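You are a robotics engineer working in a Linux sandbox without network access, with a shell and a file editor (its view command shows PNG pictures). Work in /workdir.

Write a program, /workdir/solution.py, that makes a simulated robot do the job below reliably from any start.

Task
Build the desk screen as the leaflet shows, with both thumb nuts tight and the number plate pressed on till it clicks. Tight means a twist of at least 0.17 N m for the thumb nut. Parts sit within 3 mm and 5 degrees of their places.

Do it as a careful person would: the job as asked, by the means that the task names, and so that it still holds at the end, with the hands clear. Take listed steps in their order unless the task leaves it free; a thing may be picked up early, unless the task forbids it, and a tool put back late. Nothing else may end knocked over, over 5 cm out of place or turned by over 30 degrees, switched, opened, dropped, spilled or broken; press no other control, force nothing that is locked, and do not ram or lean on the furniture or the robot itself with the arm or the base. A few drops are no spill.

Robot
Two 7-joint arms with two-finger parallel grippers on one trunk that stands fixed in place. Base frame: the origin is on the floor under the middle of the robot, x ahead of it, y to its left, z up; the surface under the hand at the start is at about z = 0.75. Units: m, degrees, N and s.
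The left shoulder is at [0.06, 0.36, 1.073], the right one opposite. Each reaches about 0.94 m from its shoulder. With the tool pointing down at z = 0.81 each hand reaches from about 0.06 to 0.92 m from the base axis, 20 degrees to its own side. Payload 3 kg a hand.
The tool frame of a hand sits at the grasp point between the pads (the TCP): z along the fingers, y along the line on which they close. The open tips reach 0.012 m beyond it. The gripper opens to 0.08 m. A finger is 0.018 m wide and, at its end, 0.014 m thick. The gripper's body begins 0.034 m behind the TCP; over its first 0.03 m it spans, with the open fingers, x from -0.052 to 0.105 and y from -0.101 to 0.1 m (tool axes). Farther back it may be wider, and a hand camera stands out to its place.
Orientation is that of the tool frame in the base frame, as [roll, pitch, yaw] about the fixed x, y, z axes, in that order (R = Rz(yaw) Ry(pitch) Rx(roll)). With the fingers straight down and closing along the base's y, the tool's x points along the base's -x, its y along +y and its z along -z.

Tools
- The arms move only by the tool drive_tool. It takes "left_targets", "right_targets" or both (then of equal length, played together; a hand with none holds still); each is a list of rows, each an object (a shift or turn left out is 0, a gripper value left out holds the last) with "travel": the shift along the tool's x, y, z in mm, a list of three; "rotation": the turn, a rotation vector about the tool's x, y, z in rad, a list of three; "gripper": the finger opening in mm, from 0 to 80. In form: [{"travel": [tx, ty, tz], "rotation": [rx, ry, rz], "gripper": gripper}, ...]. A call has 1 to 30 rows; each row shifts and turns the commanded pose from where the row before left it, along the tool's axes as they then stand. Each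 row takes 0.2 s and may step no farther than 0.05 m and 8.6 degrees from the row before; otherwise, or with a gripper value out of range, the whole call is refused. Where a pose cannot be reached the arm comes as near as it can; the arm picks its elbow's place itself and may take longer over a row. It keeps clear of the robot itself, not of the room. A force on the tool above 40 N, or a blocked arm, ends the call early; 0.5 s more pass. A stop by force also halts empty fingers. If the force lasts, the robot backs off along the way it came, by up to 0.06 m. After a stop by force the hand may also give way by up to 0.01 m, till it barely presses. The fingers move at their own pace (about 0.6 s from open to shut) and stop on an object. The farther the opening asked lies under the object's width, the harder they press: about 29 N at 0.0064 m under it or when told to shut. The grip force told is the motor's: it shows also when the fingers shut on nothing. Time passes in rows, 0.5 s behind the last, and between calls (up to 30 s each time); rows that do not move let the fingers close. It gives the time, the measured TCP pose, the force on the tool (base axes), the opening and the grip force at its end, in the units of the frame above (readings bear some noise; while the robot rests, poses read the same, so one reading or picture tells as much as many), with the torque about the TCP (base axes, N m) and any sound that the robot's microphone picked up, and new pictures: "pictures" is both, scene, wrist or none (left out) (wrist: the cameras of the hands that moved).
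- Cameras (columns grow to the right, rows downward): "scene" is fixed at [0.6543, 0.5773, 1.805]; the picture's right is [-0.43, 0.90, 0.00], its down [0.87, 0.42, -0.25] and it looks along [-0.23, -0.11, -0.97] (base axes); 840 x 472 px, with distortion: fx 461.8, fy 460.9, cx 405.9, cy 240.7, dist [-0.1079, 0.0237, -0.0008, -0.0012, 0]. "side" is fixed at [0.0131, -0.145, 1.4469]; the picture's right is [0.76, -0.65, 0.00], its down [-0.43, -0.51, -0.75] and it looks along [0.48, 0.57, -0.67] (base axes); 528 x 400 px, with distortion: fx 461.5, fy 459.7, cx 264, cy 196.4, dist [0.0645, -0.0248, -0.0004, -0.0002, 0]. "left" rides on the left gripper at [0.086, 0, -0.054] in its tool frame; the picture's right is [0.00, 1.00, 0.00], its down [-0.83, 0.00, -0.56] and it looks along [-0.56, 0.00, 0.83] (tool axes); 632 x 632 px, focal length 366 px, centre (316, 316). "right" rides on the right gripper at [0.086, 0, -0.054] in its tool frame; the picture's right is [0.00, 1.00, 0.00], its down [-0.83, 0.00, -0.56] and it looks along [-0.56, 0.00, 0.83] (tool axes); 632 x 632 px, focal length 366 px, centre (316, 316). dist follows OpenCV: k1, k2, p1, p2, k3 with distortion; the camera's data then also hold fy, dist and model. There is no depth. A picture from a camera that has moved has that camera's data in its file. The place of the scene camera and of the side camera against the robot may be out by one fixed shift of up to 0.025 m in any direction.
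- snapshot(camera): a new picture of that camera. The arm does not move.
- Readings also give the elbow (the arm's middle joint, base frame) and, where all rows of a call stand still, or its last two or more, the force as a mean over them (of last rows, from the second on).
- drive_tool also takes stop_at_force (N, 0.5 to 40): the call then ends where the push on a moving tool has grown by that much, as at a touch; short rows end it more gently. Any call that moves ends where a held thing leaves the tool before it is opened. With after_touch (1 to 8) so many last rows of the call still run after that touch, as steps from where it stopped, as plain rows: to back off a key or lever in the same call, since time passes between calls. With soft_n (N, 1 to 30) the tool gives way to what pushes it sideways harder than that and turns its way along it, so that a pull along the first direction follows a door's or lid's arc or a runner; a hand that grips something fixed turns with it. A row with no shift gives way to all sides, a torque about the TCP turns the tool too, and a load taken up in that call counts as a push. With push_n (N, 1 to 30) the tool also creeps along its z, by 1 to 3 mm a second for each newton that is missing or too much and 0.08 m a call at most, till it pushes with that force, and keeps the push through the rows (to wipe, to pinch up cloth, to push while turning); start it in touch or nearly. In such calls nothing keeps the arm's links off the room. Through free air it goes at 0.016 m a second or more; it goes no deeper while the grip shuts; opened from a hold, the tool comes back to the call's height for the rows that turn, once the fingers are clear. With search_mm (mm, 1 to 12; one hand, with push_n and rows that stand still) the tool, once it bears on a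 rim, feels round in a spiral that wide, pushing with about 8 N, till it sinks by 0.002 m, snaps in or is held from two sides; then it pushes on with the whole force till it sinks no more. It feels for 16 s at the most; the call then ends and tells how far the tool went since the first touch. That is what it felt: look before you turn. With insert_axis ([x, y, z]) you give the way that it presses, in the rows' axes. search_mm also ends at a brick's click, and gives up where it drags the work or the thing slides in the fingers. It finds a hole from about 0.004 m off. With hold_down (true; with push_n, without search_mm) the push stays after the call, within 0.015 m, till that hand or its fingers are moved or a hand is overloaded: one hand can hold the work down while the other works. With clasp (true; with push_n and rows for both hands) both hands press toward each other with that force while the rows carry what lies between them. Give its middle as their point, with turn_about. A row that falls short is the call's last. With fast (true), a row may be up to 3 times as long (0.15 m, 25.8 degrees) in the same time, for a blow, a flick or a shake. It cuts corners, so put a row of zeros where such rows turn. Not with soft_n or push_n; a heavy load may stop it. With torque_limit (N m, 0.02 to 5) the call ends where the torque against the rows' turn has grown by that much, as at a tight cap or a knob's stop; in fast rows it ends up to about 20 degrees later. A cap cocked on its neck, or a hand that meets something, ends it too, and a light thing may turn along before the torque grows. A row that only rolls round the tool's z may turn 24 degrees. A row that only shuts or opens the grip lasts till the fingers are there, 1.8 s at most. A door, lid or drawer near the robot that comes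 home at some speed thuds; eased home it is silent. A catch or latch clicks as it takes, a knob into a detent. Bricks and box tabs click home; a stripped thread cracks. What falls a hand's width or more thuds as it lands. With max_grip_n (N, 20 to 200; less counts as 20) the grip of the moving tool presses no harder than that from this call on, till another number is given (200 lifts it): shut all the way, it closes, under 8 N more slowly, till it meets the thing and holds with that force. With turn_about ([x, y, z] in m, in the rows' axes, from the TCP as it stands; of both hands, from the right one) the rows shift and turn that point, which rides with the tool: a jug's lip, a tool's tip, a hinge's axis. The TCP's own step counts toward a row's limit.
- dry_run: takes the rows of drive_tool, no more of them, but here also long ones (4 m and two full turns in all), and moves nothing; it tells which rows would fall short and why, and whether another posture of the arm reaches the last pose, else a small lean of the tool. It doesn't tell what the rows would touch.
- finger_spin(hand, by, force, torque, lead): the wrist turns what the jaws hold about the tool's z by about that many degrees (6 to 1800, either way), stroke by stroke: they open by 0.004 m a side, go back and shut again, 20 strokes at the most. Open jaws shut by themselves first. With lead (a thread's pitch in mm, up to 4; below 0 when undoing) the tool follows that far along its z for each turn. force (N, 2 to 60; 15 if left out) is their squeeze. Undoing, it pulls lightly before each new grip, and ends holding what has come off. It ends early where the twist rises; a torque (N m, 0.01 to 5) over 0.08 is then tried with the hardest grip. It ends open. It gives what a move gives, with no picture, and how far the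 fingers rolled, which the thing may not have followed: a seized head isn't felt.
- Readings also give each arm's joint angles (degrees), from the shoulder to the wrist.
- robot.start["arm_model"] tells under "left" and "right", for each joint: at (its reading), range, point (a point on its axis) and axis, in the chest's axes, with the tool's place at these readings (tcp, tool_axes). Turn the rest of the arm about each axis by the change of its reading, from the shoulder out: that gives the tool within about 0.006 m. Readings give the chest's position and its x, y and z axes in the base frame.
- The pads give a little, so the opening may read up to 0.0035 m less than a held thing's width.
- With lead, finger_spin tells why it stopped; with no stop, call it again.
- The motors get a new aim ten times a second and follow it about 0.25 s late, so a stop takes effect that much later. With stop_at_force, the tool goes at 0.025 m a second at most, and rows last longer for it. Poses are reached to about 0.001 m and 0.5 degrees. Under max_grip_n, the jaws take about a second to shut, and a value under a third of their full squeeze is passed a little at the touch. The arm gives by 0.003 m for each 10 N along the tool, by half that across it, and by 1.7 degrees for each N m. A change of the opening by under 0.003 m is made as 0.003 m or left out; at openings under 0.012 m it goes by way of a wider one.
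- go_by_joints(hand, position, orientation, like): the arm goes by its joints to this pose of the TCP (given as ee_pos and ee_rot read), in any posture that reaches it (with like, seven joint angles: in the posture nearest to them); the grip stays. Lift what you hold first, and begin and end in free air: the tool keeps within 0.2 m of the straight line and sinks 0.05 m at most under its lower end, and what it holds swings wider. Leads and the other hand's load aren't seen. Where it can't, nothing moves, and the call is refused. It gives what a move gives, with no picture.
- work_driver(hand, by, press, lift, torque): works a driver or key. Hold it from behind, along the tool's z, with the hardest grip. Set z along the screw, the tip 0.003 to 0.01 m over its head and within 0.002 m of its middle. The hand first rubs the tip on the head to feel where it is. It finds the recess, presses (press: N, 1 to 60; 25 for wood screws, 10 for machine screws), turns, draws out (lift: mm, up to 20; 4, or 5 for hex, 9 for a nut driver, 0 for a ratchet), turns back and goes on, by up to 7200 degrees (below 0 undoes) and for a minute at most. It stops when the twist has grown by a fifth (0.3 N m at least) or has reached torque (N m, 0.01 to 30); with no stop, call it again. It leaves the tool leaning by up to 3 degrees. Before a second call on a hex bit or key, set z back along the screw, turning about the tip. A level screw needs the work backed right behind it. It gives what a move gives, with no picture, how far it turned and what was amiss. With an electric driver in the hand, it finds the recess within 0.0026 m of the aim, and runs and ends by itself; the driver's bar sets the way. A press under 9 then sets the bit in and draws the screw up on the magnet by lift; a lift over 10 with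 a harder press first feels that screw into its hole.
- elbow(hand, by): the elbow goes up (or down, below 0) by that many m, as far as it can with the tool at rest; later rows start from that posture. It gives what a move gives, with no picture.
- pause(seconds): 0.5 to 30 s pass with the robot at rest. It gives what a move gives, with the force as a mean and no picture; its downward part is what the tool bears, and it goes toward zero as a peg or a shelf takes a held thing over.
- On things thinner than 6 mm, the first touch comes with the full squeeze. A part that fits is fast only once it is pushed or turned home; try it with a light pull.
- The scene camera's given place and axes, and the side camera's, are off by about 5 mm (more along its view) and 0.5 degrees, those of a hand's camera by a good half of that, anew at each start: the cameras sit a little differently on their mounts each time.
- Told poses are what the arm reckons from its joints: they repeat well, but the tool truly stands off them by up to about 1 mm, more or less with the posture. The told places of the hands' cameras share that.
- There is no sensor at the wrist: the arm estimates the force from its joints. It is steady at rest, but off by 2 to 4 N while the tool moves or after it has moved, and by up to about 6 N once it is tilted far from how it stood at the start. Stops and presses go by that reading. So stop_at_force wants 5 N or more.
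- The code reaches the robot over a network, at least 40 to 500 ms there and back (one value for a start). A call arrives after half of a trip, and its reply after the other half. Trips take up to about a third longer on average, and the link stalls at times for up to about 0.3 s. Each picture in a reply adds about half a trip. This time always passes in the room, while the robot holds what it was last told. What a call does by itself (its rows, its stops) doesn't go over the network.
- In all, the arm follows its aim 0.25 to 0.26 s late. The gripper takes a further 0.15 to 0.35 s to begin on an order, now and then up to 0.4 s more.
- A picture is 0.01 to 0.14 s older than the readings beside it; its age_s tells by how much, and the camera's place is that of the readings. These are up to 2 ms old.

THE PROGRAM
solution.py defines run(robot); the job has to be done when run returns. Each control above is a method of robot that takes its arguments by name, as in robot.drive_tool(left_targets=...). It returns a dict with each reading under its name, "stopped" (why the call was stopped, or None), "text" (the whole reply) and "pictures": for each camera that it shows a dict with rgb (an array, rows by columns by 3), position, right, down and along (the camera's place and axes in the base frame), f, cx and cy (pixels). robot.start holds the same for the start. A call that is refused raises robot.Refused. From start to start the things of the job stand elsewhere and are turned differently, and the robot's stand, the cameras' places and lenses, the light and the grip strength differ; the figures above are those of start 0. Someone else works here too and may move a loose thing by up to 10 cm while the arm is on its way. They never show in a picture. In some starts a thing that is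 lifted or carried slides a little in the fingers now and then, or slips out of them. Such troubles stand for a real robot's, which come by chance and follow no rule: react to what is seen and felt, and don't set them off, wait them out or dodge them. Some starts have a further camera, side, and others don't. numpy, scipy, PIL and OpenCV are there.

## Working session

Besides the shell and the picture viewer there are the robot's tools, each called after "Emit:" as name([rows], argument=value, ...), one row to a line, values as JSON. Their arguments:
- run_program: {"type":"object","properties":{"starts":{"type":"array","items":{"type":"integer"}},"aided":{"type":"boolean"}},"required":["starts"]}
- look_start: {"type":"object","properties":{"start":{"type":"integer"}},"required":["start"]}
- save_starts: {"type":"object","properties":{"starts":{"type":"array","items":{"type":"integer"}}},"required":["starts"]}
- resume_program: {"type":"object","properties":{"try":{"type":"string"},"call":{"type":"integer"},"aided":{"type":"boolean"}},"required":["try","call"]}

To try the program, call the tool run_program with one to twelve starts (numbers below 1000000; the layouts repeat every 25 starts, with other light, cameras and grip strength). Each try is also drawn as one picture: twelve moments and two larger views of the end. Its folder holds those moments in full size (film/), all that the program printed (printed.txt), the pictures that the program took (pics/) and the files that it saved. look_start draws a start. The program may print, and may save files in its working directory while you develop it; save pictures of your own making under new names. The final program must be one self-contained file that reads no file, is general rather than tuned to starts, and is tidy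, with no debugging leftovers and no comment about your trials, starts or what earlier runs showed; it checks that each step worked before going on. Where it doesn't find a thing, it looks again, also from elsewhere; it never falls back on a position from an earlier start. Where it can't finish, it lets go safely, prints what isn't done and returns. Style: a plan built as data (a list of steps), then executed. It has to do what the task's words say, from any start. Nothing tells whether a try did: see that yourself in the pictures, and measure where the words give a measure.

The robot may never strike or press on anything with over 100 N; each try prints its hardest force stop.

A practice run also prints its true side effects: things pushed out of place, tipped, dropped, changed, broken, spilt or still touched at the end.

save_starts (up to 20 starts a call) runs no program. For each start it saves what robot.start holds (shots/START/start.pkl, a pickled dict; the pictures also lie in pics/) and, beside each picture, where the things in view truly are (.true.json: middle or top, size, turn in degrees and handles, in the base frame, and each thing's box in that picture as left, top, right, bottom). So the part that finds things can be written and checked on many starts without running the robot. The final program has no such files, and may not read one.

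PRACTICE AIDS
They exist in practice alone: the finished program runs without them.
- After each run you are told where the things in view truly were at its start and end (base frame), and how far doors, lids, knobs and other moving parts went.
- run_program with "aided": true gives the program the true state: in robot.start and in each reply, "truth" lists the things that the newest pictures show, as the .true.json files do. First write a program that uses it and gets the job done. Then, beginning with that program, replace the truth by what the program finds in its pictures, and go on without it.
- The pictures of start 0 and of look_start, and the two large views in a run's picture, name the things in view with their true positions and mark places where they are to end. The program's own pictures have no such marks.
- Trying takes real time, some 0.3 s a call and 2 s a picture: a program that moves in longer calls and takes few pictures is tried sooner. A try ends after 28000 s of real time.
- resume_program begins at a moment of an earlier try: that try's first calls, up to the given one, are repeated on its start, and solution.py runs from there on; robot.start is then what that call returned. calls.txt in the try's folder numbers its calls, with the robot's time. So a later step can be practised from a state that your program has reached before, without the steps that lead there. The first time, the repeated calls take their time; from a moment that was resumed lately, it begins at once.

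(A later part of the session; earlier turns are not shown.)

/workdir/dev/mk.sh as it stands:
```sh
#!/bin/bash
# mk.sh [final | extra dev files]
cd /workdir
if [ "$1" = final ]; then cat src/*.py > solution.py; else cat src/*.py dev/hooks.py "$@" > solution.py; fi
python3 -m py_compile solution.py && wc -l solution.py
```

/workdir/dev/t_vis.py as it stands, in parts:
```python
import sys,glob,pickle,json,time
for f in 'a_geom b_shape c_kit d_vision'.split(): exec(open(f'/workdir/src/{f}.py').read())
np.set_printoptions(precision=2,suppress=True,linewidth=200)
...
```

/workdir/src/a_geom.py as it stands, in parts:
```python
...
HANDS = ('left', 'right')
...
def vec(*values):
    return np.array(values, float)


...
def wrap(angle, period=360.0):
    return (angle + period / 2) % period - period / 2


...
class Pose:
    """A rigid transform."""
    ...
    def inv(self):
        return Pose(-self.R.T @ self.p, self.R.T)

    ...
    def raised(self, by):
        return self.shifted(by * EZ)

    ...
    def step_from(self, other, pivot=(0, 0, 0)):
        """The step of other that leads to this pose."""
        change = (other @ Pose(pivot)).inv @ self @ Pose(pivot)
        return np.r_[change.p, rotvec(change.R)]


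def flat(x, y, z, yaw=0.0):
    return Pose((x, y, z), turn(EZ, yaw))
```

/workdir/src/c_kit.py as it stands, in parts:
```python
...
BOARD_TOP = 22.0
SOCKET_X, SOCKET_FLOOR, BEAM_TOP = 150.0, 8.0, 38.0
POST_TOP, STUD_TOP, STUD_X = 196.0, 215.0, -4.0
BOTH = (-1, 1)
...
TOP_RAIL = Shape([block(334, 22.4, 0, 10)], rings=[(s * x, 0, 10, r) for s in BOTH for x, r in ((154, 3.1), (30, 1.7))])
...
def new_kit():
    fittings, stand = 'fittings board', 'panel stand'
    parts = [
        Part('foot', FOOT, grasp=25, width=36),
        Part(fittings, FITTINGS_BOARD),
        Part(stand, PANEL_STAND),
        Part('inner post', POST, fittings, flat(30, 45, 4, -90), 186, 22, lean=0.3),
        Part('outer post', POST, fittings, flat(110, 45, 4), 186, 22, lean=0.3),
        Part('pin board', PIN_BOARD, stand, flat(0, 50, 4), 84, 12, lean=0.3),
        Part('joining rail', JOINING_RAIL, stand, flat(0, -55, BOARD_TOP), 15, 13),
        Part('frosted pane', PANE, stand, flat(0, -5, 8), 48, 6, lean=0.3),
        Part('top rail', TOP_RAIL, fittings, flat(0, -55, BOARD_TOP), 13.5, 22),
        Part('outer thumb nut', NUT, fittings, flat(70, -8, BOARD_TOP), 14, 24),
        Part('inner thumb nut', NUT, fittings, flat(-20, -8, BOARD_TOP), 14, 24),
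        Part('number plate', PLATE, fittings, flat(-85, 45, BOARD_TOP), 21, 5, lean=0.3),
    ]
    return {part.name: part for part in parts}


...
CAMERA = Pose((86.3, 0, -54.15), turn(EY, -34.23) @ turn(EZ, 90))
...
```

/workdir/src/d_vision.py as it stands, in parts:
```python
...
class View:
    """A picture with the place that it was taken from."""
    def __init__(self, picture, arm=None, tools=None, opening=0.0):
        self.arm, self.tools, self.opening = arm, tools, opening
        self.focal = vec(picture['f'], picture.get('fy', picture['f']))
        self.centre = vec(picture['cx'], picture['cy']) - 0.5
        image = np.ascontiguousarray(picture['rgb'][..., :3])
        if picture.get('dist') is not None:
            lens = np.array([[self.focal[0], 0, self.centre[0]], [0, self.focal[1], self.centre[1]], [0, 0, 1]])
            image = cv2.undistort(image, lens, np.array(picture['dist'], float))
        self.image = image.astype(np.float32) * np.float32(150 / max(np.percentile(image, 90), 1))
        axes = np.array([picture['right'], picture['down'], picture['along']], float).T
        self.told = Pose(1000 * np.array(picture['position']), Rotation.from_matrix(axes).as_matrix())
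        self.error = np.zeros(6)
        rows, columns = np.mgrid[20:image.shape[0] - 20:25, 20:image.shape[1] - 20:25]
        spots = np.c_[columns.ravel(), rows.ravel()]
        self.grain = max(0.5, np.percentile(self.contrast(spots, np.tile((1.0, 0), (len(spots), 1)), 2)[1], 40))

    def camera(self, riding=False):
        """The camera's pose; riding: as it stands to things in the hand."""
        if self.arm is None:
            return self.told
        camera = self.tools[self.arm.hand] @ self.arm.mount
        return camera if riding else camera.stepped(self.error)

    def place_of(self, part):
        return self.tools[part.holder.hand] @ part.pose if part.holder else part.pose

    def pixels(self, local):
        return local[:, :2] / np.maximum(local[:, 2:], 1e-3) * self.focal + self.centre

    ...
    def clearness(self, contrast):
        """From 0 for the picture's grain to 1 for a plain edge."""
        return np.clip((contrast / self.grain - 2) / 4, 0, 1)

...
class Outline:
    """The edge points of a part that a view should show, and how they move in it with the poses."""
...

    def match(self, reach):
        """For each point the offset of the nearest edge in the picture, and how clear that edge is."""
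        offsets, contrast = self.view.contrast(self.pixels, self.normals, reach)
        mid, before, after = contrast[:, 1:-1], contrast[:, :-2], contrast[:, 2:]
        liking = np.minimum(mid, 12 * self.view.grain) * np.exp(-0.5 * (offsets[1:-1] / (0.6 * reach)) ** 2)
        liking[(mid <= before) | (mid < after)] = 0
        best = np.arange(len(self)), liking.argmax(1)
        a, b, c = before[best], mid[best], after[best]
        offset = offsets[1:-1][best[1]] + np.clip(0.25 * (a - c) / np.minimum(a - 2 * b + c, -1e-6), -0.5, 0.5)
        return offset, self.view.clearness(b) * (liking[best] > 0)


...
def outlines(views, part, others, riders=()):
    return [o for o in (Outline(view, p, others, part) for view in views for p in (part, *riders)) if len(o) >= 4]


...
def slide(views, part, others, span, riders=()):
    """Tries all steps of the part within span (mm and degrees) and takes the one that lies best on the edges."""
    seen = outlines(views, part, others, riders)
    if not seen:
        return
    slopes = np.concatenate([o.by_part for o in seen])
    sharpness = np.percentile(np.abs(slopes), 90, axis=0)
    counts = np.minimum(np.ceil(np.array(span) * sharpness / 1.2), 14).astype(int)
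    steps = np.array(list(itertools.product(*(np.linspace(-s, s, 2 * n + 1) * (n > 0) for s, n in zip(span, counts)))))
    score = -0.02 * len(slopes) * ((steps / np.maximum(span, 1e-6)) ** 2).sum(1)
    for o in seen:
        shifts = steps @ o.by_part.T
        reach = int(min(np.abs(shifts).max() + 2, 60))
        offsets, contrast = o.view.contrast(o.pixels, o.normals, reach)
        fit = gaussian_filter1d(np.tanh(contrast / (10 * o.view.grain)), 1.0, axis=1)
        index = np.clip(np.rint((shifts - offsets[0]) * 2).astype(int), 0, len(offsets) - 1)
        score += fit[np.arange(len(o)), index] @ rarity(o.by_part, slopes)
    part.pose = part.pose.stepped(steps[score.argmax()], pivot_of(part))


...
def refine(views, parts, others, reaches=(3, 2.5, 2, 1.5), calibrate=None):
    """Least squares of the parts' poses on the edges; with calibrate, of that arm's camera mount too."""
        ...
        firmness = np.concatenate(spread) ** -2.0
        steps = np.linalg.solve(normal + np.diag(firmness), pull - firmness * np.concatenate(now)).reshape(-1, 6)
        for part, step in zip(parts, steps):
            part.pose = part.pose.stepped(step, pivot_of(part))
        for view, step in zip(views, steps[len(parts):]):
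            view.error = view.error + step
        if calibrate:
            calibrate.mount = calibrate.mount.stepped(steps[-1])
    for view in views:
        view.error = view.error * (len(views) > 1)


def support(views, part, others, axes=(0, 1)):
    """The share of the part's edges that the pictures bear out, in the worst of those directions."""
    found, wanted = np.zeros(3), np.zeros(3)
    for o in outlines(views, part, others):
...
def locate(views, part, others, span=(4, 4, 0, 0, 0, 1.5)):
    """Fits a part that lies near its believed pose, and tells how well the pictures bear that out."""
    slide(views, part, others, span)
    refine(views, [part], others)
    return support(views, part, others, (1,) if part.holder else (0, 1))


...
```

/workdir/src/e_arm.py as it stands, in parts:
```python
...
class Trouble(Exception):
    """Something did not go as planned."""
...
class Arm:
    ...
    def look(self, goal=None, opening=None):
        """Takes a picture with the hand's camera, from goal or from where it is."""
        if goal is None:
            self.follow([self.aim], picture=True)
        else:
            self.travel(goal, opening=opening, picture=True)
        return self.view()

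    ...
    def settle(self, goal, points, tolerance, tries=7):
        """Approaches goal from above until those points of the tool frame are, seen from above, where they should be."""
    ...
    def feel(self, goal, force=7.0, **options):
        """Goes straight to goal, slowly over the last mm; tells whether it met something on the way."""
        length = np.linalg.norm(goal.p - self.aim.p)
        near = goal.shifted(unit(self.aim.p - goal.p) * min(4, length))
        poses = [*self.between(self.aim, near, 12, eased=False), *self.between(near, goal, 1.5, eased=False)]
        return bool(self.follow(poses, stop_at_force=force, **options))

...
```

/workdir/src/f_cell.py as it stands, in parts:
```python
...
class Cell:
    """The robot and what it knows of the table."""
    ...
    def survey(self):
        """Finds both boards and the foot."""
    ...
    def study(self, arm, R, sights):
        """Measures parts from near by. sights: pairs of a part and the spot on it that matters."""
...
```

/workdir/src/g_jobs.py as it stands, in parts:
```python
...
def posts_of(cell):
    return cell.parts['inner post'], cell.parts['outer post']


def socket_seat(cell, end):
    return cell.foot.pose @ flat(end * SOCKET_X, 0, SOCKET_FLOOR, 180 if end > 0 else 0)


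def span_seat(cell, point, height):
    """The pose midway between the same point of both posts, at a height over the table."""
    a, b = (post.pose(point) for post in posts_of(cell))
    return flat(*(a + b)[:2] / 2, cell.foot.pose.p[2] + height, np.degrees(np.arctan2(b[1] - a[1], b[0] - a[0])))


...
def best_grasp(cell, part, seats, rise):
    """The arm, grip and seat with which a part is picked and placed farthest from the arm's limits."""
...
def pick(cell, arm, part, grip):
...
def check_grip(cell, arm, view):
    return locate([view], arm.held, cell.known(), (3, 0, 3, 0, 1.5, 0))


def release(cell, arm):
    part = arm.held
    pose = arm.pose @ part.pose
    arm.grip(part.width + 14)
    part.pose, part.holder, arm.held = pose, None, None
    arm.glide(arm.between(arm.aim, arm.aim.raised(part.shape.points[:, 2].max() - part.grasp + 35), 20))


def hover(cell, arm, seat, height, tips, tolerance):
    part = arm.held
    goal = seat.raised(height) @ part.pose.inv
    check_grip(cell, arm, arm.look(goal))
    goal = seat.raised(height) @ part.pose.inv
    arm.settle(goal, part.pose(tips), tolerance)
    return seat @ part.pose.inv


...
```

Emit:
run_program(starts=[0], aided=true)

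```text
start 0: the program crashed; ended at 140 s after 49 calls; force stops 0; side effects: none; picture: runs/009_start0/film.png
truly, at the start (base frame, m): screen foot middle [0.499, 0.481, 0.769], turned 60.0 degrees; grooved post middle [0.501, 0.201, 0.862], turned -93.0 degrees; grooved post middle [0.581, 0.198, 0.862], turned -3.0 degrees; pin board middle [0.453, 0.842, 0.804], turned 11.0 degrees; joining rail middle [0.473, 0.739, 0.782], turned 11.0 degrees; frosted pane middle [0.464, 0.788, 0.787], turned 11.0 degrees; top rail middle [0.466, 0.103, 0.777], turned -3.0 degrees; thumb nut middle [0.448, 0.151, 0.779], turned -93.0 degrees; thumb nut middle [0.538, 0.146, 0.78], turned -93.0 degrees; number plate middle [0.386, 0.207, 0.792], turned -3.0 degrees; fittings board middle [0.469, 0.158, 0.761], turned -93.0 degrees; light switch rocker middle [0.885, 0.15, 1.193], turned to 7.0 degrees (shut -7.0, open 7.0); panel stand middle [0.463, 0.793, 0.761], turned -79.0 degrees
truly, at the end (base frame, m): screen foot middle [0.499, 0.481, 0.769], turned 60.0 degrees; grooved post middle [0.425, 0.35, 0.869], turned 60.0 degrees; grooved post middle [0.648, 0.709, 0.761], turned -2.0 degrees; pin board middle [0.453, 0.842, 0.804], turned 11.0 degrees; joining rail middle [0.473, 0.739, 0.782], turned 11.0 degrees; frosted pane middle [0.464, 0.788, 0.787], turned 11.0 degrees; top rail middle [0.466, 0.103, 0.777], turned -3.0 degrees; thumb nut middle [0.448, 0.151, 0.779], turned -93.0 degrees; thumb nut middle [0.538, 0.146, 0.78], turned -93.0 degrees; number plate middle [0.386, 0.207, 0.792], turned -3.0 degrees; screen leaflet middle [0.756, 0.69, 0.883], turned -92.0 degrees; panel stand middle [0.463, 0.793, 0.761], turned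 -79.0 degrees
truly, parts that move: light switch rocker turns from -7 (shut) to 7 (open) degrees: 7 at the start, 7 to 7 on the way, 7 at the end
.0 #47] locate foot  [23] q0.40 moved [ 1.4  -1.11 -0.58  0.   -0.   -0.  ] [485.32 489.78 749.42] y54.28 t0.00
[ 130.0 #47] locate foot  [23] q0.42 moved [-0.21 -0.16  0.03 -0.01 -0.   -0.17] [507.63 495.03 750.03] y60.58 t0.01
[ 130.0 #47] locate foot  [23] q0.40 moved [-1.25 -1.06  0.07  0.    0.   -0.16] [467.91 497.69 750.07] y60.59 t0.00
[ 130.0 #47] locate outer post  [23] q0.26 moved [-11.77  10.78 -27.86  -0.44  -0.63   1.56] [587.88 616.61 759.39] y-117.72 t0.86
[ 134.0 #48] locate foot  [24] q0.90 moved [ 0.24  0.25 -0.01 -0.    0.   -0.15] [499.19 480.58 749.99] y60.59 t0.00
[ 134.0 #48] locate foot  [24] q0.34 moved [ 2.59  0.07  0.54  0.   -0.   -0.19] [510.5  500.55 750.54] y60.56 t0.00
[ 134.0 #48] locate foot  [24] q0.44 moved [-0.27  0.85 -0.33  0.    0.    0.08] [484.44 490.53 749.67] y54.37 t0.00
[ 134.0 #48] locate foot  [24] q0.25 moved [ 1.81 -0.02  1.   -0.   -0.   -0.2 ] [484.2  453.82 751.  ] y60.54 t0.00
[ 134.0 #48] locate outer post  [24] q0.26 moved [-2.5  -2.85 -0.38  0.18  0.52 -1.08] [586.36 620.51 759.03] y-118.78 t0.39
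[ 139.5 #49] locate foot  [25] q0.82 moved [ 0.53 -0.12 -0.14 -0.01  0.   -0.19] [499.56 480.99 749.86] y60.55 t0.01
[ 139.5 #49] locate foot  [25] q0.45 moved [ 1.29 -0.81 -0.1  -0.01 -0.   -0.18] [506.53 493.32 749.9 ] y60.56 t0.01
[ 139.5 #49] locate foot  [25] q0.39 moved [-0.22 -0.25 -0.47 -0.   -0.   -0.35] [485.27 492.26 749.53] y53.94 t0.00
[ 139.5 #49] locate foot  [25] q0.22 moved [-1.43  0.57 -0.06 -0.01 -0.   -0.2 ] [492.   467.61 749.94] y60.54 t0.01
[ 139.5 #49] locate outer post  [25] q0.29 moved [-4.5   1.07  0.14  0.4   0.24 -0.29] [589.93 624.28 759.04] y-119.12 t0.09
[ 139.5 #49] TROUBLE Trouble the outer post is not to be seen
Traceback (most recent call last):
  File "solution.py", line 1104, in run
    stand_post(cell, b, -end)
    ~~~~~~~~~~^^^^^^^^^^^^^^^
  File "solution.py", line 1071, in stand_post
    cell.study(arm, arm.aim.R, [(post, vec(0, 0, POST_TOP))])
    ~~~~~~~~~~^^^^^^^^^^^^^^^^^^^^^^^^^^^^^^^^^^^^^^^^^^^^^^^
  File "solution.py", line 963, in study
    self.search(lost[0], arm)
    ~~~~~~~~~~~^^^^^^^^^^^^^^
  File "solution.py", line 951, in search
    raise Trouble(f'the {part.name} is not to be seen')
<run_path>.Trouble: the outer post is not to be seen
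```

```bash
cd /workdir && grep -v "locate foot" runs/009_start0/printed.txt | cut -c1-330 | head -70; grep "locate foot" runs/009_start0/printed.txt | head -8
```

```text
[  15.5 #5] weigh fittings board 3 q0.86 [468.27 158.05 750.15] y-2.59 t0.00
[  15.5 #5] weigh fittings board 3 q0.39 [468.78 168.88 750.46] y177.42 t0.00
[  15.5 #5] weigh panel stand 3 q0.34 [463.91 168.8  750.2 ] y-2.55 t0.00
[  15.5 #5] weigh panel stand 3 q0.43 [463.41 158.21 750.41] y177.40 t0.00
[  22.9 #6] truth screen leaflet [754. 690. 883.] -91.0 0
[  23.8 #7] weigh panel stand 4 q0.85 [462.79 792.45 750.16] y11.19 t0.00
[  23.8 #7] weigh panel stand 4 q0.37 [464.96 781.76 750.1 ] y-168.76 t0.00
grasp left 45
[  43.8 #11] calibrated left [-3.   -1.01 -3.93 -0.22  0.09 -0.06]
[  50.6 #12] locate inner post  [9] q0.82 moved [ 0.44 -0.59  0.11 -0.21 -0.12 -0.12] [500.28 200.94 754.31] y-92.50 t0.15
[  53.9 #13] settle [ 0.35 -0.11 -0.31]
[  57.0 #14] feel False miss [ 0.15 -0.41  0.39 -0.24  0.07 -0.2 ] F [-1.  -0.7  2. ] T [0.0, -0.19, 0.1] q [ -3  -2  23 142   2  40 -74]
[  58.2 #15] grip 0 21.9 29.4 [-0.8 -0.8  2.1]
[  60.2 #16] truth grooved post [501. 202. 886.] -93.0 0
[  60.2 #16] feel False miss [ 0.35 -0.01  0.09 -0.24  0.07 -0.2 ] F [-0.1  0.  -1.5] T [0.04, -0.03, 0.08] q [ -3  -5  23 141   3  44 -75]
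[  61.3 #17] truth grooved post [500. 202. 906.] -93.0 0
[  61.3 #17] locate inner post HELD [10] q0.94 moved [ 0.05 -0.01  0.51  0.17  0.19  0.08] [  1.85   0.54 185.87] y179.92 t179.74
[  68.4 #18] truth grooved post [455. 402. 915.] 61.0 1
[  71.8 #20] truth grooved post [426. 350. 901.] 61.0 0
[  71.8 #20] locate inner post HELD [12] q0.88 moved [-0.01  0.01  0.09 -0.03  0.08  0.29] [  2.12   0.45 185.78] y179.62 t179.69
[  75.8 #22] settle [ 0.22 -0.5  -0.08]
[  77.5 #23] truth grooved post [426. 351. 887.] 60.0 0
[  77.5 #23] feel False miss [ 0.59  0.03 -0.28 -0.12  0.12  0.  ] F [-1.9 -0.4 -0.1] T [0.16, 0.06, 0.01] q [-27 -26  30 159  18  45  48]
[  78.2 #24] locate inner post HELD [13] q0.84 moved [ 0.08  0.01 -0.17 -0.03  0.31  0.05] [  3.06   0.37 185.93] y179.58 t179.41
[  80.0 #25] TEXT stopped in row 3 (left hand): the force on the tool changed by as much as was asked; the commanded pose now lies on the row's line, as far along as the tool got ('l', array([426. , 351.1, 948.8]), array([-0.7, -0.3,  0.6]))
[  80.0 #25] truth grooved post [425. 351. 870.] 60.0 0
[  80.0 #25] feel True miss [ 0.29  0.13  7.32 -0.04 -0.15  0.  ] F [-0.7 -0.3  0.6] T [-0.16, 0.01, -0.04] q [-27 -23  31 160  18  41  48]
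[  80.7 #26] locate inner post HELD [14] q0.82 moved [-0.1   0.01  0.13  0.03  0.26  0.03] [  4.02   0.48 185.78] y179.55 t179.14
post bottom [424.91 348.21 763.  ] [-0.7 -0.1  0.5]
[  81.9 #27] grip 36 36.0 0.1 [-0.2  0.2  0.4]
[  86.3 #29] locate inner post  [15] q0.78 moved [ 2.34  0.65 -3.4   0.21 -0.4  -0.08] [425.49 350.53 759.57] y60.47 t0.16
post off seat [ 0.78 -0.01  0.87  0.06  0.14 -0.01]
grasp left 45
[  90.5 #30] locate outer post  [16] q0.80 moved [-0.31 -0.55  0.04 -0.14  0.13  0.36] [580.75 197.12 754.36] y-2.67 t0.09
[  93.5 #31] settle [ 0.22 -0.16 -0.26]
[  96.7 #32] feel False miss [-0.38  0.14 -0.46  0.17 -0.05 -0.23] F [ 0.5 -0.6  1.3] T [0.39, 0.04, 0.1] q [-19  12  37 127 -11  44  22]
[  97.8 #33] grip 0 21.9 29.2 [ 0.4 -0.5  1.5]
[  99.8 #34] truth grooved post [581. 198. 887.] -3.0 0
[  99.8 #34] feel False miss [ 0.02  0.04  0.04  0.17 -0.05 -0.23] F [-0.1 -0.2 -1.1] T [0.25, -0.06, -0.05] q [-20   9  38 126  -8  47  20]
[ 101.0 #35] truth grooved post [581. 198. 907.] -3.0 0
[ 101.0 #35] locate outer post HELD [17] q0.93 moved [ 0.19 -0.02  0.2  -0.02  0.17  0.09] [  0.12  -0.09 185.44] y179.91 t179.83
[ 107.2 #36] truth grooved post [543. 558. 915.] -120.0 0
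[ 109.7 #37] truth grooved post [573. 612. 901.] -120.0 0
[ 109.7 #37] locate outer post HELD [19] q0.85 moved [ 0.34 -0.04 -0.1  -0.03  0.72 -0.19] [  2.12  -0.21 185.53] y-179.90 t179.11
[ 111.9 #38] settle [-0.45  0.06 -0.32]
[ 113.3 #39] TEXT stopped in row 3 (left hand): the force on the tool changed by as much as was asked; the commanded pose now lies on the row's line, as far along as the tool got ('l', array([574.2, 613.1, 973.7]), array([0.3, 1.5, 0.8]))
[ 113.3 #39] truth grooved post [573. 612. 895.] -119.0 1
[ 113.3 #39] feel True miss [ 0.53  0.55  7.17 -0.12  0.24  0.02] F [0.3 1.5 0.8] T [-0.07, 0.01, 0.11] q [ -43   12   17  119   -4   51 -143]
[ 114.1 #40] locate outer post HELD [20] q0.81 moved [-0.21  0.01  0.17 -0.04  0.19  0.03] [  2.94  -0.32 185.35] y-179.93 t178.92
[ 115.2 #41] TEXT stopped in row 1 (left hand): the force on the tool changed by as much as was asked; the commanded pose now lies on the row's line, as far along as the tool got ('l', array([573.7, 613.2, 973.7]), array([0.3, 1.1, 0.3]))
[ 115.2 #41] feel True miss [ 0.03  0.65 32.17 -0.21  0.29  0.02] F [0.3 1.1 0.3] T [-0.03, 0.05, 0.04] q [ -43   12   17  119   -4   51 -143]
[ 116.0 #42] locate outer post HELD [21] q0.76 moved [ 0.04  0.02 -0.01  0.08  0.08  0.11] [  3.17  -0.03 185.36] y179.97 t178.84
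post bottom [573.04 612.65 788.31] [0.  1.  0.4]
[ 117.2 #43] truth grooved post [645. 710. 768.] -3.0 92
[ 117.2 #43] grip 36 36.0 0.1 [0.3 1.6 0.3]
[ 119.2 #44] truth grooved post [648. 709. 761.] -2.0 90
[ 121.6 #45] locate outer post  [22] q0.31 moved [  1.96   2.8  -29.25   0.08   0.6    0.99] [574.47 609.58 759.06] y-118.28 t0.56
[ 130.0 #47] locate outer post  [23] q0.26 moved [-11.77  10.78 -27.86  -0.44  -0.63   1.56] [587.88 616.61 759.39] y-117.72 t0.86
[ 134.0 #48] locate outer post  [24] q0.26 moved [-2.5  -2.85 -0.38  0.18  0.52 -1.08] [586.36 620.51 759.03] y-118.78 t0.39
[ 139.5 #49] locate outer post  [25] q0.29 moved [-4.5   1.07  0.14  0.4   0.24 -0.29] [589.93 624.28 759.04] y-119.12 t0.09
[ 139.5 #49] TROUBLE Trouble the outer post is not to be seen
Traceback (most recent call last):
  File "solution.py", line 1104, in run
    stand_post(cell, b, -end)
    ~~~~~~~~~~^^^^^^^^^^^^^^^
  File "solution.py", line 1071, in stand_post
[  28.4 #8] locate foot  [5] q0.74 moved [-0.06 -1.41  0.27 -0.01 -0.   -0.11] [498.72 480.51 750.27] y60.64 t0.01
[  28.4 #8] locate foot  [5] q0.38 moved [ 2.57 -1.   -0.34 -0.01  0.   -0.12] [493.66 471.   749.66] y60.62 t0.01
[  28.4 #8] locate foot  [5] q0.40 moved [ 0.5   0.26 -0.04  0.   -0.   -0.08] [513.61 469.81 749.96] y54.21 t0.00
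[  28.4 #8] locate foot  [5] q0.34 moved [-1.58  0.58  0.02 -0.01 -0.   -0.11] [504.25 490.15 750.02] y60.63 t0.01
[  69.6 #19] locate foot  [11] q0.88 moved [ 0.03 -0.32  0.41  0.    0.01 -0.16] [499.01 480.38 750.68] y60.48 t0.01
[ 107.2 #36] locate foot  [18] q0.75 moved [ 1.08 -0.06  0.27  0.   -0.02  0.11] [499.6  481.29 750.95] y60.58 t0.02
[ 130.0 #47] locate foot  [23] q0.80 moved [-1.05 -0.24 -0.03 -0.01  0.01 -0.18] [499.29 480.26 749.97] y60.57 t0.01
[ 130.0 #47] locate foot  [23] q0.40 moved [ 1.4  -1.11 -0.58  0.   -0.   -0.  ] [485.32 489.78 749.42] y54.28 t0.00
```

View /workdir/runs/009_start0/film.png

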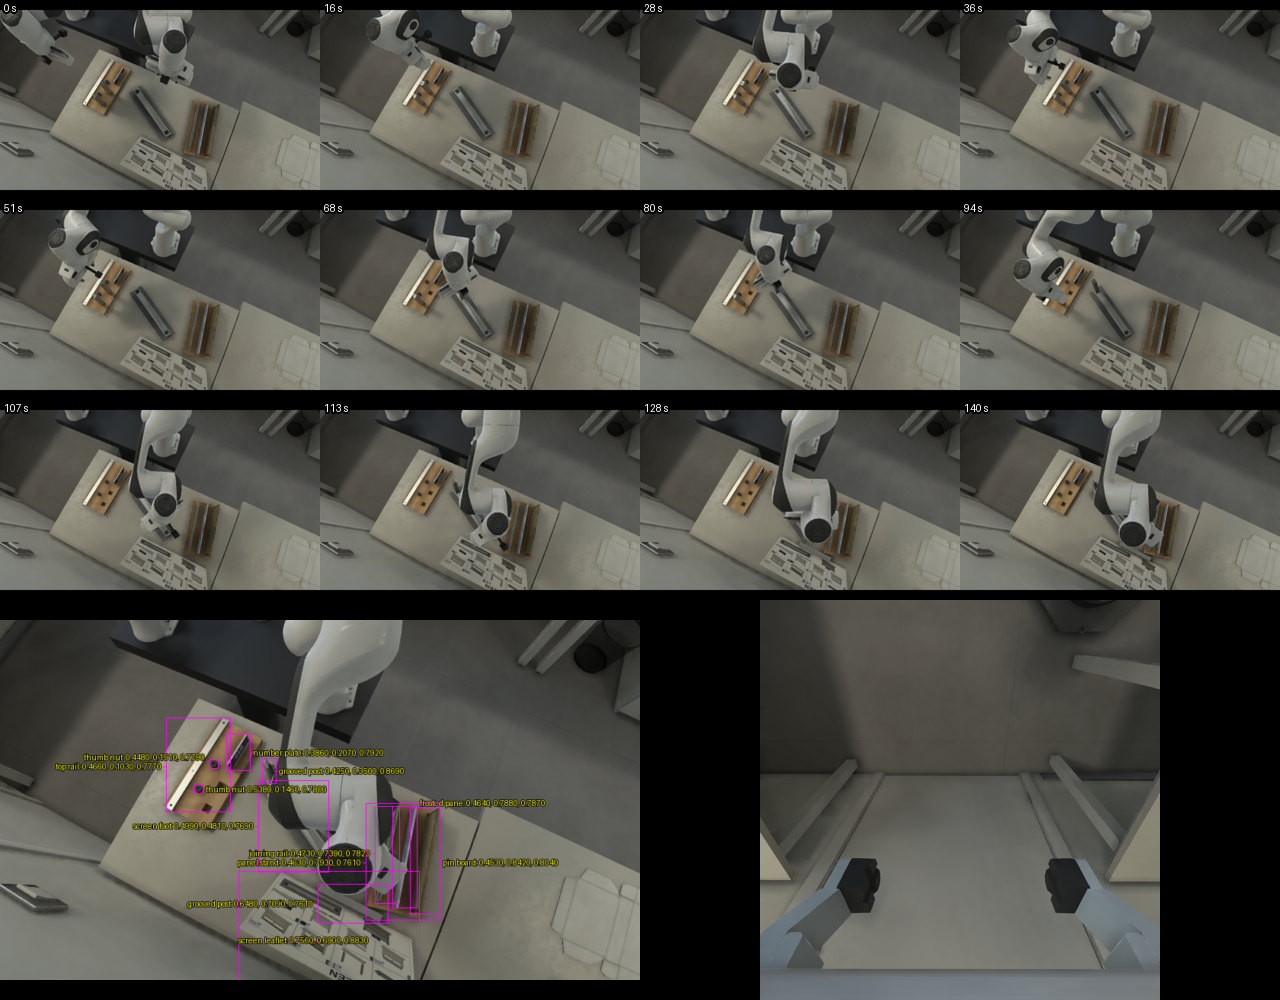

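```bash
cd /workdir && cat > dev/rp.py <<'EOF'
"""offline replay helpers: load(run, n) -> view, parts"""
import sys,pickle,glob,copy
for f in 'a_geom b_shape c_kit d_vision'.split(): exec(open(f'/workdir/src/{f}.py').read())
np.set_printoptions(precision=2,suppress=True,linewidth=200)
class A:
    def __init__(s,h): s.hand=h; s.mount=CAMERA
def rdir(run): return glob.glob(f'/workdir/runs/{int(run):03d}_*')[0] if str(run).isdigit() else run
def load(run,n,state_from=None):
    d=pickle.load(open(f'{rdir(run)}/v{n:03d}.pkl','rb'))
    pic=dict(d['pic']); pic['rgb']=cv2.imread(f'{rdir(run)}/v{n:03d}.png')[:,:,::-1]
    arms={h:A(h) for h in HANDS}; a=arms[d['hand']]; a.mount=Pose(*d['mount'])
    v=View(pic,a,{h:Pose(*t) for h,t in d['tools'].items()},d['opening']); v.id=n; v.truth=d['truth']
    st=d['state'] if state_from is None else pickle.load(open(f'{rdir(run)}/v{state_from:03d}.pkl','rb'))['state']
    parts=new_kit()
    for k,(pose,floor,holder,fitted,board) in st.items():
        p=parts[k]; p.pose=None if pose is None else Pose(*pose); p.floor=floor; p.holder=arms.get(holder); p.fitted=fitted; p.board=board
    return v,parts
def draw(v,parts,names=None,centre=None,size=632,sc=1,label=''):
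    known=[p for p in parts.values() if p.pose is not None]
    im=v.image[:,:,::-1]
    if centre is None: c=np.array([316,316.])
    elif len(centre)==3: c=v.pixels(v.camera().inv(np.array([centre],float)))[0]
    else: c=np.array(centre,float)
    c=np.rint(c).astype(int); o=c-size//2
    im=cv2.copyMakeBorder(im,1000,1000,1000,1000,0)[o[1]+1000:o[1]+1000+size,o[0]+1000:o[0]+1000+size]
    im=np.clip(im*235/max(1,np.percentile(im,99.5)),0,255).astype(np.uint8)
    im=cv2.resize(im,None,fx=sc,fy=sc,interpolation=cv2.INTER_CUBIC)
    for p in known:
        if names is not None and p.name not in names: continue
        O=Outline(v,p,known)
        if len(O)==0: continue
        off,cl=O.match(2.5)
        for px,f,k in zip(O.pixels,off,cl):
            q=((px-o+0.5)*sc-0.5)*16
            cv2.circle(im,(int(q[0]),int(q[1])),20,(0,255,0) if (k>0.3 and abs(f)<1) else (0,0,255),-1,cv2.LINE_AA,4)
    im=im[::-1,::-1].copy()
    cv2.putText(im,f'{v.id} {label}',(4,16),0,0.5,(0,255,255),1)
    return im
def save(ims,cols,out='/workdir/dev/m.png'):
    ims=list(ims)
    H=max(i.shape[0] for i in ims);W=max(i.shape[1] for i in ims)
    ims=[cv2.copyMakeBorder(i,0,H-i.shape[0],0,W-i.shape[1],0) for i in ims]
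    while len(ims)%cols: ims.append(ims[0]*0)
    cv2.imwrite(out,np.vstack([np.hstack(ims[i:i+cols]) for i in range(0,len(ims),cols)]))
EOF
python3 - <<'EOF'
exec(open('/workdir/dev/rp.py').read())
ims=[]
for n,name in((10,'inner post'),(11,'inner post'),(12,'inner post'),(13,'inner post'),(17,'outer post'),(18,'outer post'),(19,'outer post'),(20,'outer post')):
    v,P=load(9,n,n+1)
    c=v.place_of(P[name])([0,0,10])
    ims.append(draw(v,P,None,c,110,4))
save(ims,4)
EOF
```

```text
(no output)
```

View /workdir/dev/m.png

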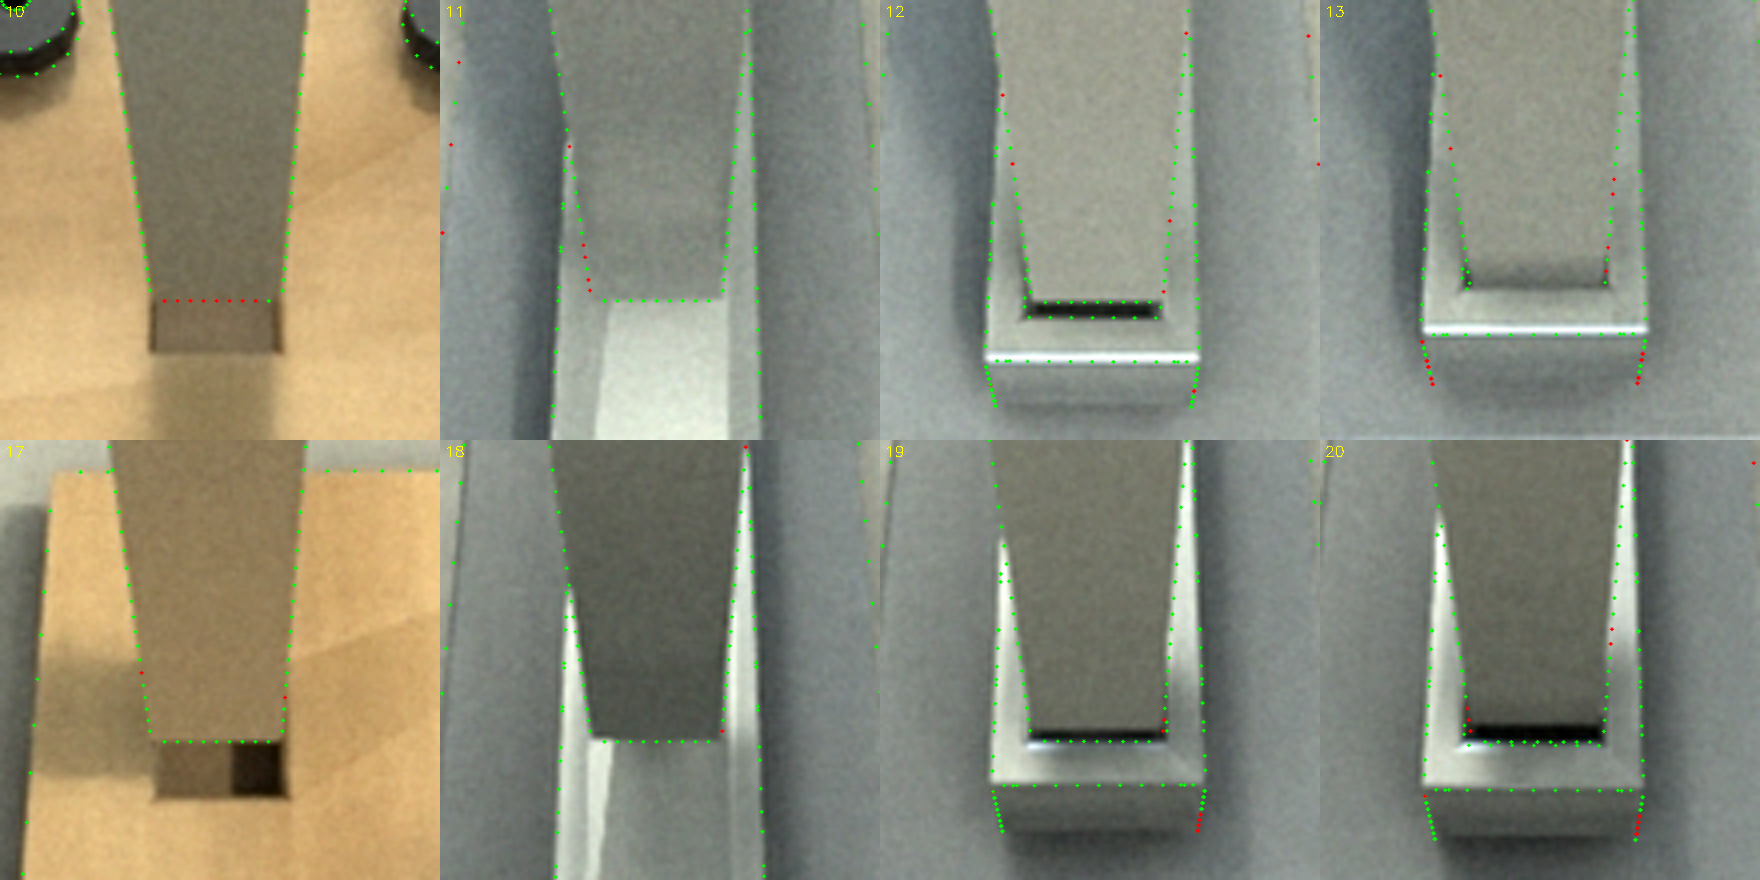

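```bash
cd /workdir && cat > dev/ed.py <<'EOF'
def sub(f,a,b):
    f='/workdir/src/'+f if '/' not in f else f
    s=open(f).read(); assert s.count(a)==1,(f,a[:60],s.count(a)); open(f,'w').write(s.replace(a,b))
EOF
python3 - <<'EOF'
exec(open('/workdir/dev/ed.py').read())
f='d_vision.py'
sub(f,"        self.error = np.zeros(6)\n","        self.error, self.rivals = np.zeros(6), []\n")
sub(f,'''    def match(self, reach):
        """For each point the offset of the nearest edge in the picture, and how clear that edge is."""
        offsets, contrast = self.view.contrast(self.pixels, self.normals, reach)
        mid, before, after = contrast[:, 1:-1], contrast[:, :-2], contrast[:, 2:]
        liking = np.minimum(mid, 12 * self.view.grain) * np.exp(-0.5 * (offsets[1:-1] / (0.6 * reach)) ** 2)
''','''    def unclaimed(self, offsets):
        """For each point and offset: 1, or less where an edge of another part is due."""
        claimed = np.zeros((len(self), len(offsets)))
        for rival in self.view.rivals:
            apart = rival.pixels[None] - self.pixels[:, None]
            across = (apart * self.normals[:, None]).sum(2)
            beside = ((apart ** 2).sum(2) - across ** 2 < 64) & (np.abs(across) < offsets[-1] + 3)
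            i, j = np.nonzero(beside & (np.abs(self.normals @ rival.normals.T) > 0.97))
            np.maximum.at(claimed, i, np.exp(-((offsets - across[i, j, None]) / 1.8) ** 4))
        return 1 - 0.85 * claimed

    def match(self, reach):
        """For each point the offset of the nearest edge in the picture, and how clear that edge is."""
        offsets, contrast = self.view.contrast(self.pixels, self.normals, reach)
        mid, before, after = contrast[:, 1:-1], contrast[:, :-2], contrast[:, 2:]
        free = self.unclaimed(offsets[1:-1])
        liking = free * np.minimum(mid, 12 * self.view.grain) * np.exp(-0.5 * (offsets[1:-1] / (0.6 * reach)) ** 2)
''')
sub(f,"return offset, self.view.clearness(b) * (liking[best] > 0)","return offset, self.view.clearness(b) * free[best] * (liking[best] > 0)")
sub(f,"fit = gaussian_filter1d(np.tanh(contrast / (10 * o.view.grain)), 1.0, axis=1)","fit = gaussian_filter1d(np.tanh(contrast / (10 * o.view.grain)) * o.unclaimed(offsets), 1.0, axis=1)")
sub(f,'''    slide(views, part, others, span)
    refine(views, [part], others)
    return''','''    for view in views:
        view.rivals = [o for other in others if other is not part for o in outlines([view], other, others)]
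    slide(views, part, others, span)
    refine(views, [part], others)
    for view in views:
        view.rivals = []
    return''')
sub('c_kit.py',"150.0, 8.0, 38.0","150.0, 12.0, 38.0")
sub('c_kit.py',"flat(70, -8, BOARD_TOP), 14, 24","flat(70, -8, BOARD_TOP), 16, 24")
sub('c_kit.py',"flat(-20, -8, BOARD_TOP), 14, 24","flat(-20, -8, BOARD_TOP), 16, 24")
EOF
python3 - <<'EOF'
exec(open('/workdir/dev/rp.py').read())
import time
for n,s,name in((10,10,'inner post'),(11,11,'inner post'),(12,12,'inner post'),(17,17,'outer post'),(18,18,'outer post'),(19,19,'outer post'),(20,19,'outer post')):
    v,P=load(9,n,s); K=[p for p in P.values() if p.pose is not None]
    t=time.time()
    qf=locate([v],P['foot'],K,(2,2,0,0,0,0.5)); f=P['foot'].pose
    q=locate([v],P[name],K,(3,0,3,0,1.5,0))
    print(n,round(q,2),P[name].pose.p,v.place_of(P[name]).p,'foot',round(qf,2),f.p,round(f.yaw,2),f([[-150,0,0],[150,0,0]])[:,:2].ravel(),round(time.time()-t,2))
EOF
```

```text
10 0.94 [  1.85   0.54 185.87] [500.34 201.98 799.62] foot 0.78 [497.83 481.15 750.  ] 60.83 [424.71 350.18 570.96 612.12] 0.09
11 0.85 [  1.82   0.62 185.87] [453.95 400.85 808.44] foot 0.88 [499.02 480.38 750.64] 60.48 [425.1  349.86 572.93 610.9 ] 0.12
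12 0.88 [  2.12   0.45 185.8 ] [425.59 349.15 794.79] foot 0.84 [499.67 481.65 750.49] 60.5 [425.82 351.09 573.53 612.21] 0.13
17 0.93 [  0.12  -0.09 185.44] [580.52 197.93 799.76] foot 0.0 [497.41 481.28 750.01] 61.15 [425.03 349.9  569.8  612.66] 0.05
18 0.86 [ -0.11  -0.04 185.48] [543.25 557.85 808.72] foot 0.75 [499.59 481.24 750.93] 60.59 [425.93 350.57 573.25 611.91] 0.11
19 0.87 [  0.18  -0.01 185.56] [574.02 612.48 794.24] foot 0.79 [499.53 480.85 750.39] 60.56 [425.81 350.22 573.25 611.49] 0.11
20 0.86 [ -0.02   0.06 185.52] [571.8  609.75 788.32] foot 0.85 [499.33 480.52 750.34] 60.6 [425.69 349.84 572.97 611.2 ] 0.1
```

```bash
cd /workdir && python3 - <<'EOF'
s=open('src/g_jobs.py').read()
s=s[:s.index('def hover(')]
s+='''NUDGES = ((0, 0), (0, 0), (1.2, 0), (-1.2, 0), (0, 1.0), (0, -1.0))


def lower(cell, arm, find_seat, guides, entry, tips):
    """Lowers the held part into its guides, which begin entry mm over its seat, until it rests on that seat."""
    part = arm.held
    for nudge in NUDGES:
        view = arm.look(find_seat().raised(entry + 14) @ part.pose.inv)
        for guide in guides:
            locate([view], guide, cell.known(), (2, 2, 0, 0, 0, 0.5))
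        check_grip(cell, arm, view)
        seat = find_seat()
        tool = seat @ flat(*nudge, 0) @ part.pose.inv
        arm.settle(tool.raised(entry + 4), part.pose(tips), 0.5)
        caught = arm.feel(tool.raised(entry - 5))
        check_grip(cell, arm, arm.look())
        print('entered', caught, (arm.pose @ part.pose).step_from(seat))
        if not caught:
            arm.feel(tool.raised(-4))
            check_grip(cell, arm, arm.look())
            print('bottom', (arm.pose @ part.pose).step_from(seat), arm.force)
            if (arm.pose @ part.pose).p[2] < seat.p[2] + 5:
                return seat
        arm.feel(tool.raised(entry + 14), 15)
    raise Trouble(f'the {part.name} does not go in')


def stand_post(cell, post, end):
    ease, arm, grip, seat = best_grasp(cell, post, [socket_seat(cell, end)], 35)
    print('grasp', arm.hand, ease)
    pick(cell, arm, post, grip)
    cell.study(arm, (seat @ grip).R, [(cell.foot, vec(end * SOCKET_X, 0, BEAM_TOP))])
    seat = lower(cell, arm, lambda: socket_seat(cell, end), [cell.foot], BEAM_TOP - SOCKET_FLOOR, np.zeros((1, 3)))
    release(cell, arm)
    post.fitted, post.floor = True, seat.p[2]
    cell.study(arm, arm.aim.R, [(post, vec(0, 0, POST_TOP))])
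    print('post off seat', post.pose.step_from(seat))


def drop_panel(cell, panel, height, entry):
    spot = vec(7, 0, POST_TOP)
    seats = lambda: [span_seat(cell, spot, height) @ flat(0, 0, 0, flip) for flip in (0, 180)]
    ease, arm, grip, seat = best_grasp(cell, panel, seats(), entry)
    print('grasp', arm.hand, ease)
    pick(cell, arm, panel, grip)
    if panel.shape is TOP_RAIL:
        spot = vec(STUD_X, 0, STUD_TOP)
    cell.study(arm, (seat @ grip).R, [(post, spot) for post in posts_of(cell)])
    print('span', np.linalg.norm(posts_of(cell)[0].pose(spot) - posts_of(cell)[1].pose(spot)))
    seat = lower(cell, arm, lambda: min(seats(), key=lambda s: abs(wrap(s.yaw - seat.yaw))), [], entry, np.array([(-145, 0, 0), (145, 0, 0)]))
    release(cell, arm)
    panel.fitted, panel.floor = True, seat.p[2]
    cell.study(arm, arm.aim.R, [(panel, vec(np.sign(grip.R[0, 0]) * 130, 0, panel.shape.points[:, 2].max()))])
    print('panel off seat', panel.pose.step_from(seat))


def run(robot):
    cell = Cell(robot)
    cell.survey()
    a, b = posts_of(cell)
    end = max(BOTH, key=lambda e: min(best_grasp(cell, a, [socket_seat(cell, e)], 35)[0], best_grasp(cell, b, [socket_seat(cell, -e)], 35)[0]))
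    stand_post(cell, a, end)
    stand_post(cell, b, -end)
    drop_panel(cell, cell.parts['pin board'], 38, 170)
    drop_panel(cell, cell.parts['joining rail'], 132, 70)
    drop_panel(cell, cell.parts['frosted pane'], 146, 62)
    drop_panel(cell, cell.parts['top rail'], 208, 18)
    cell.arms['left'].look()
'''
open('src/g_jobs.py','w').write(s)
EOF
dev/mk.sh
```

```text
1183 solution.py
```

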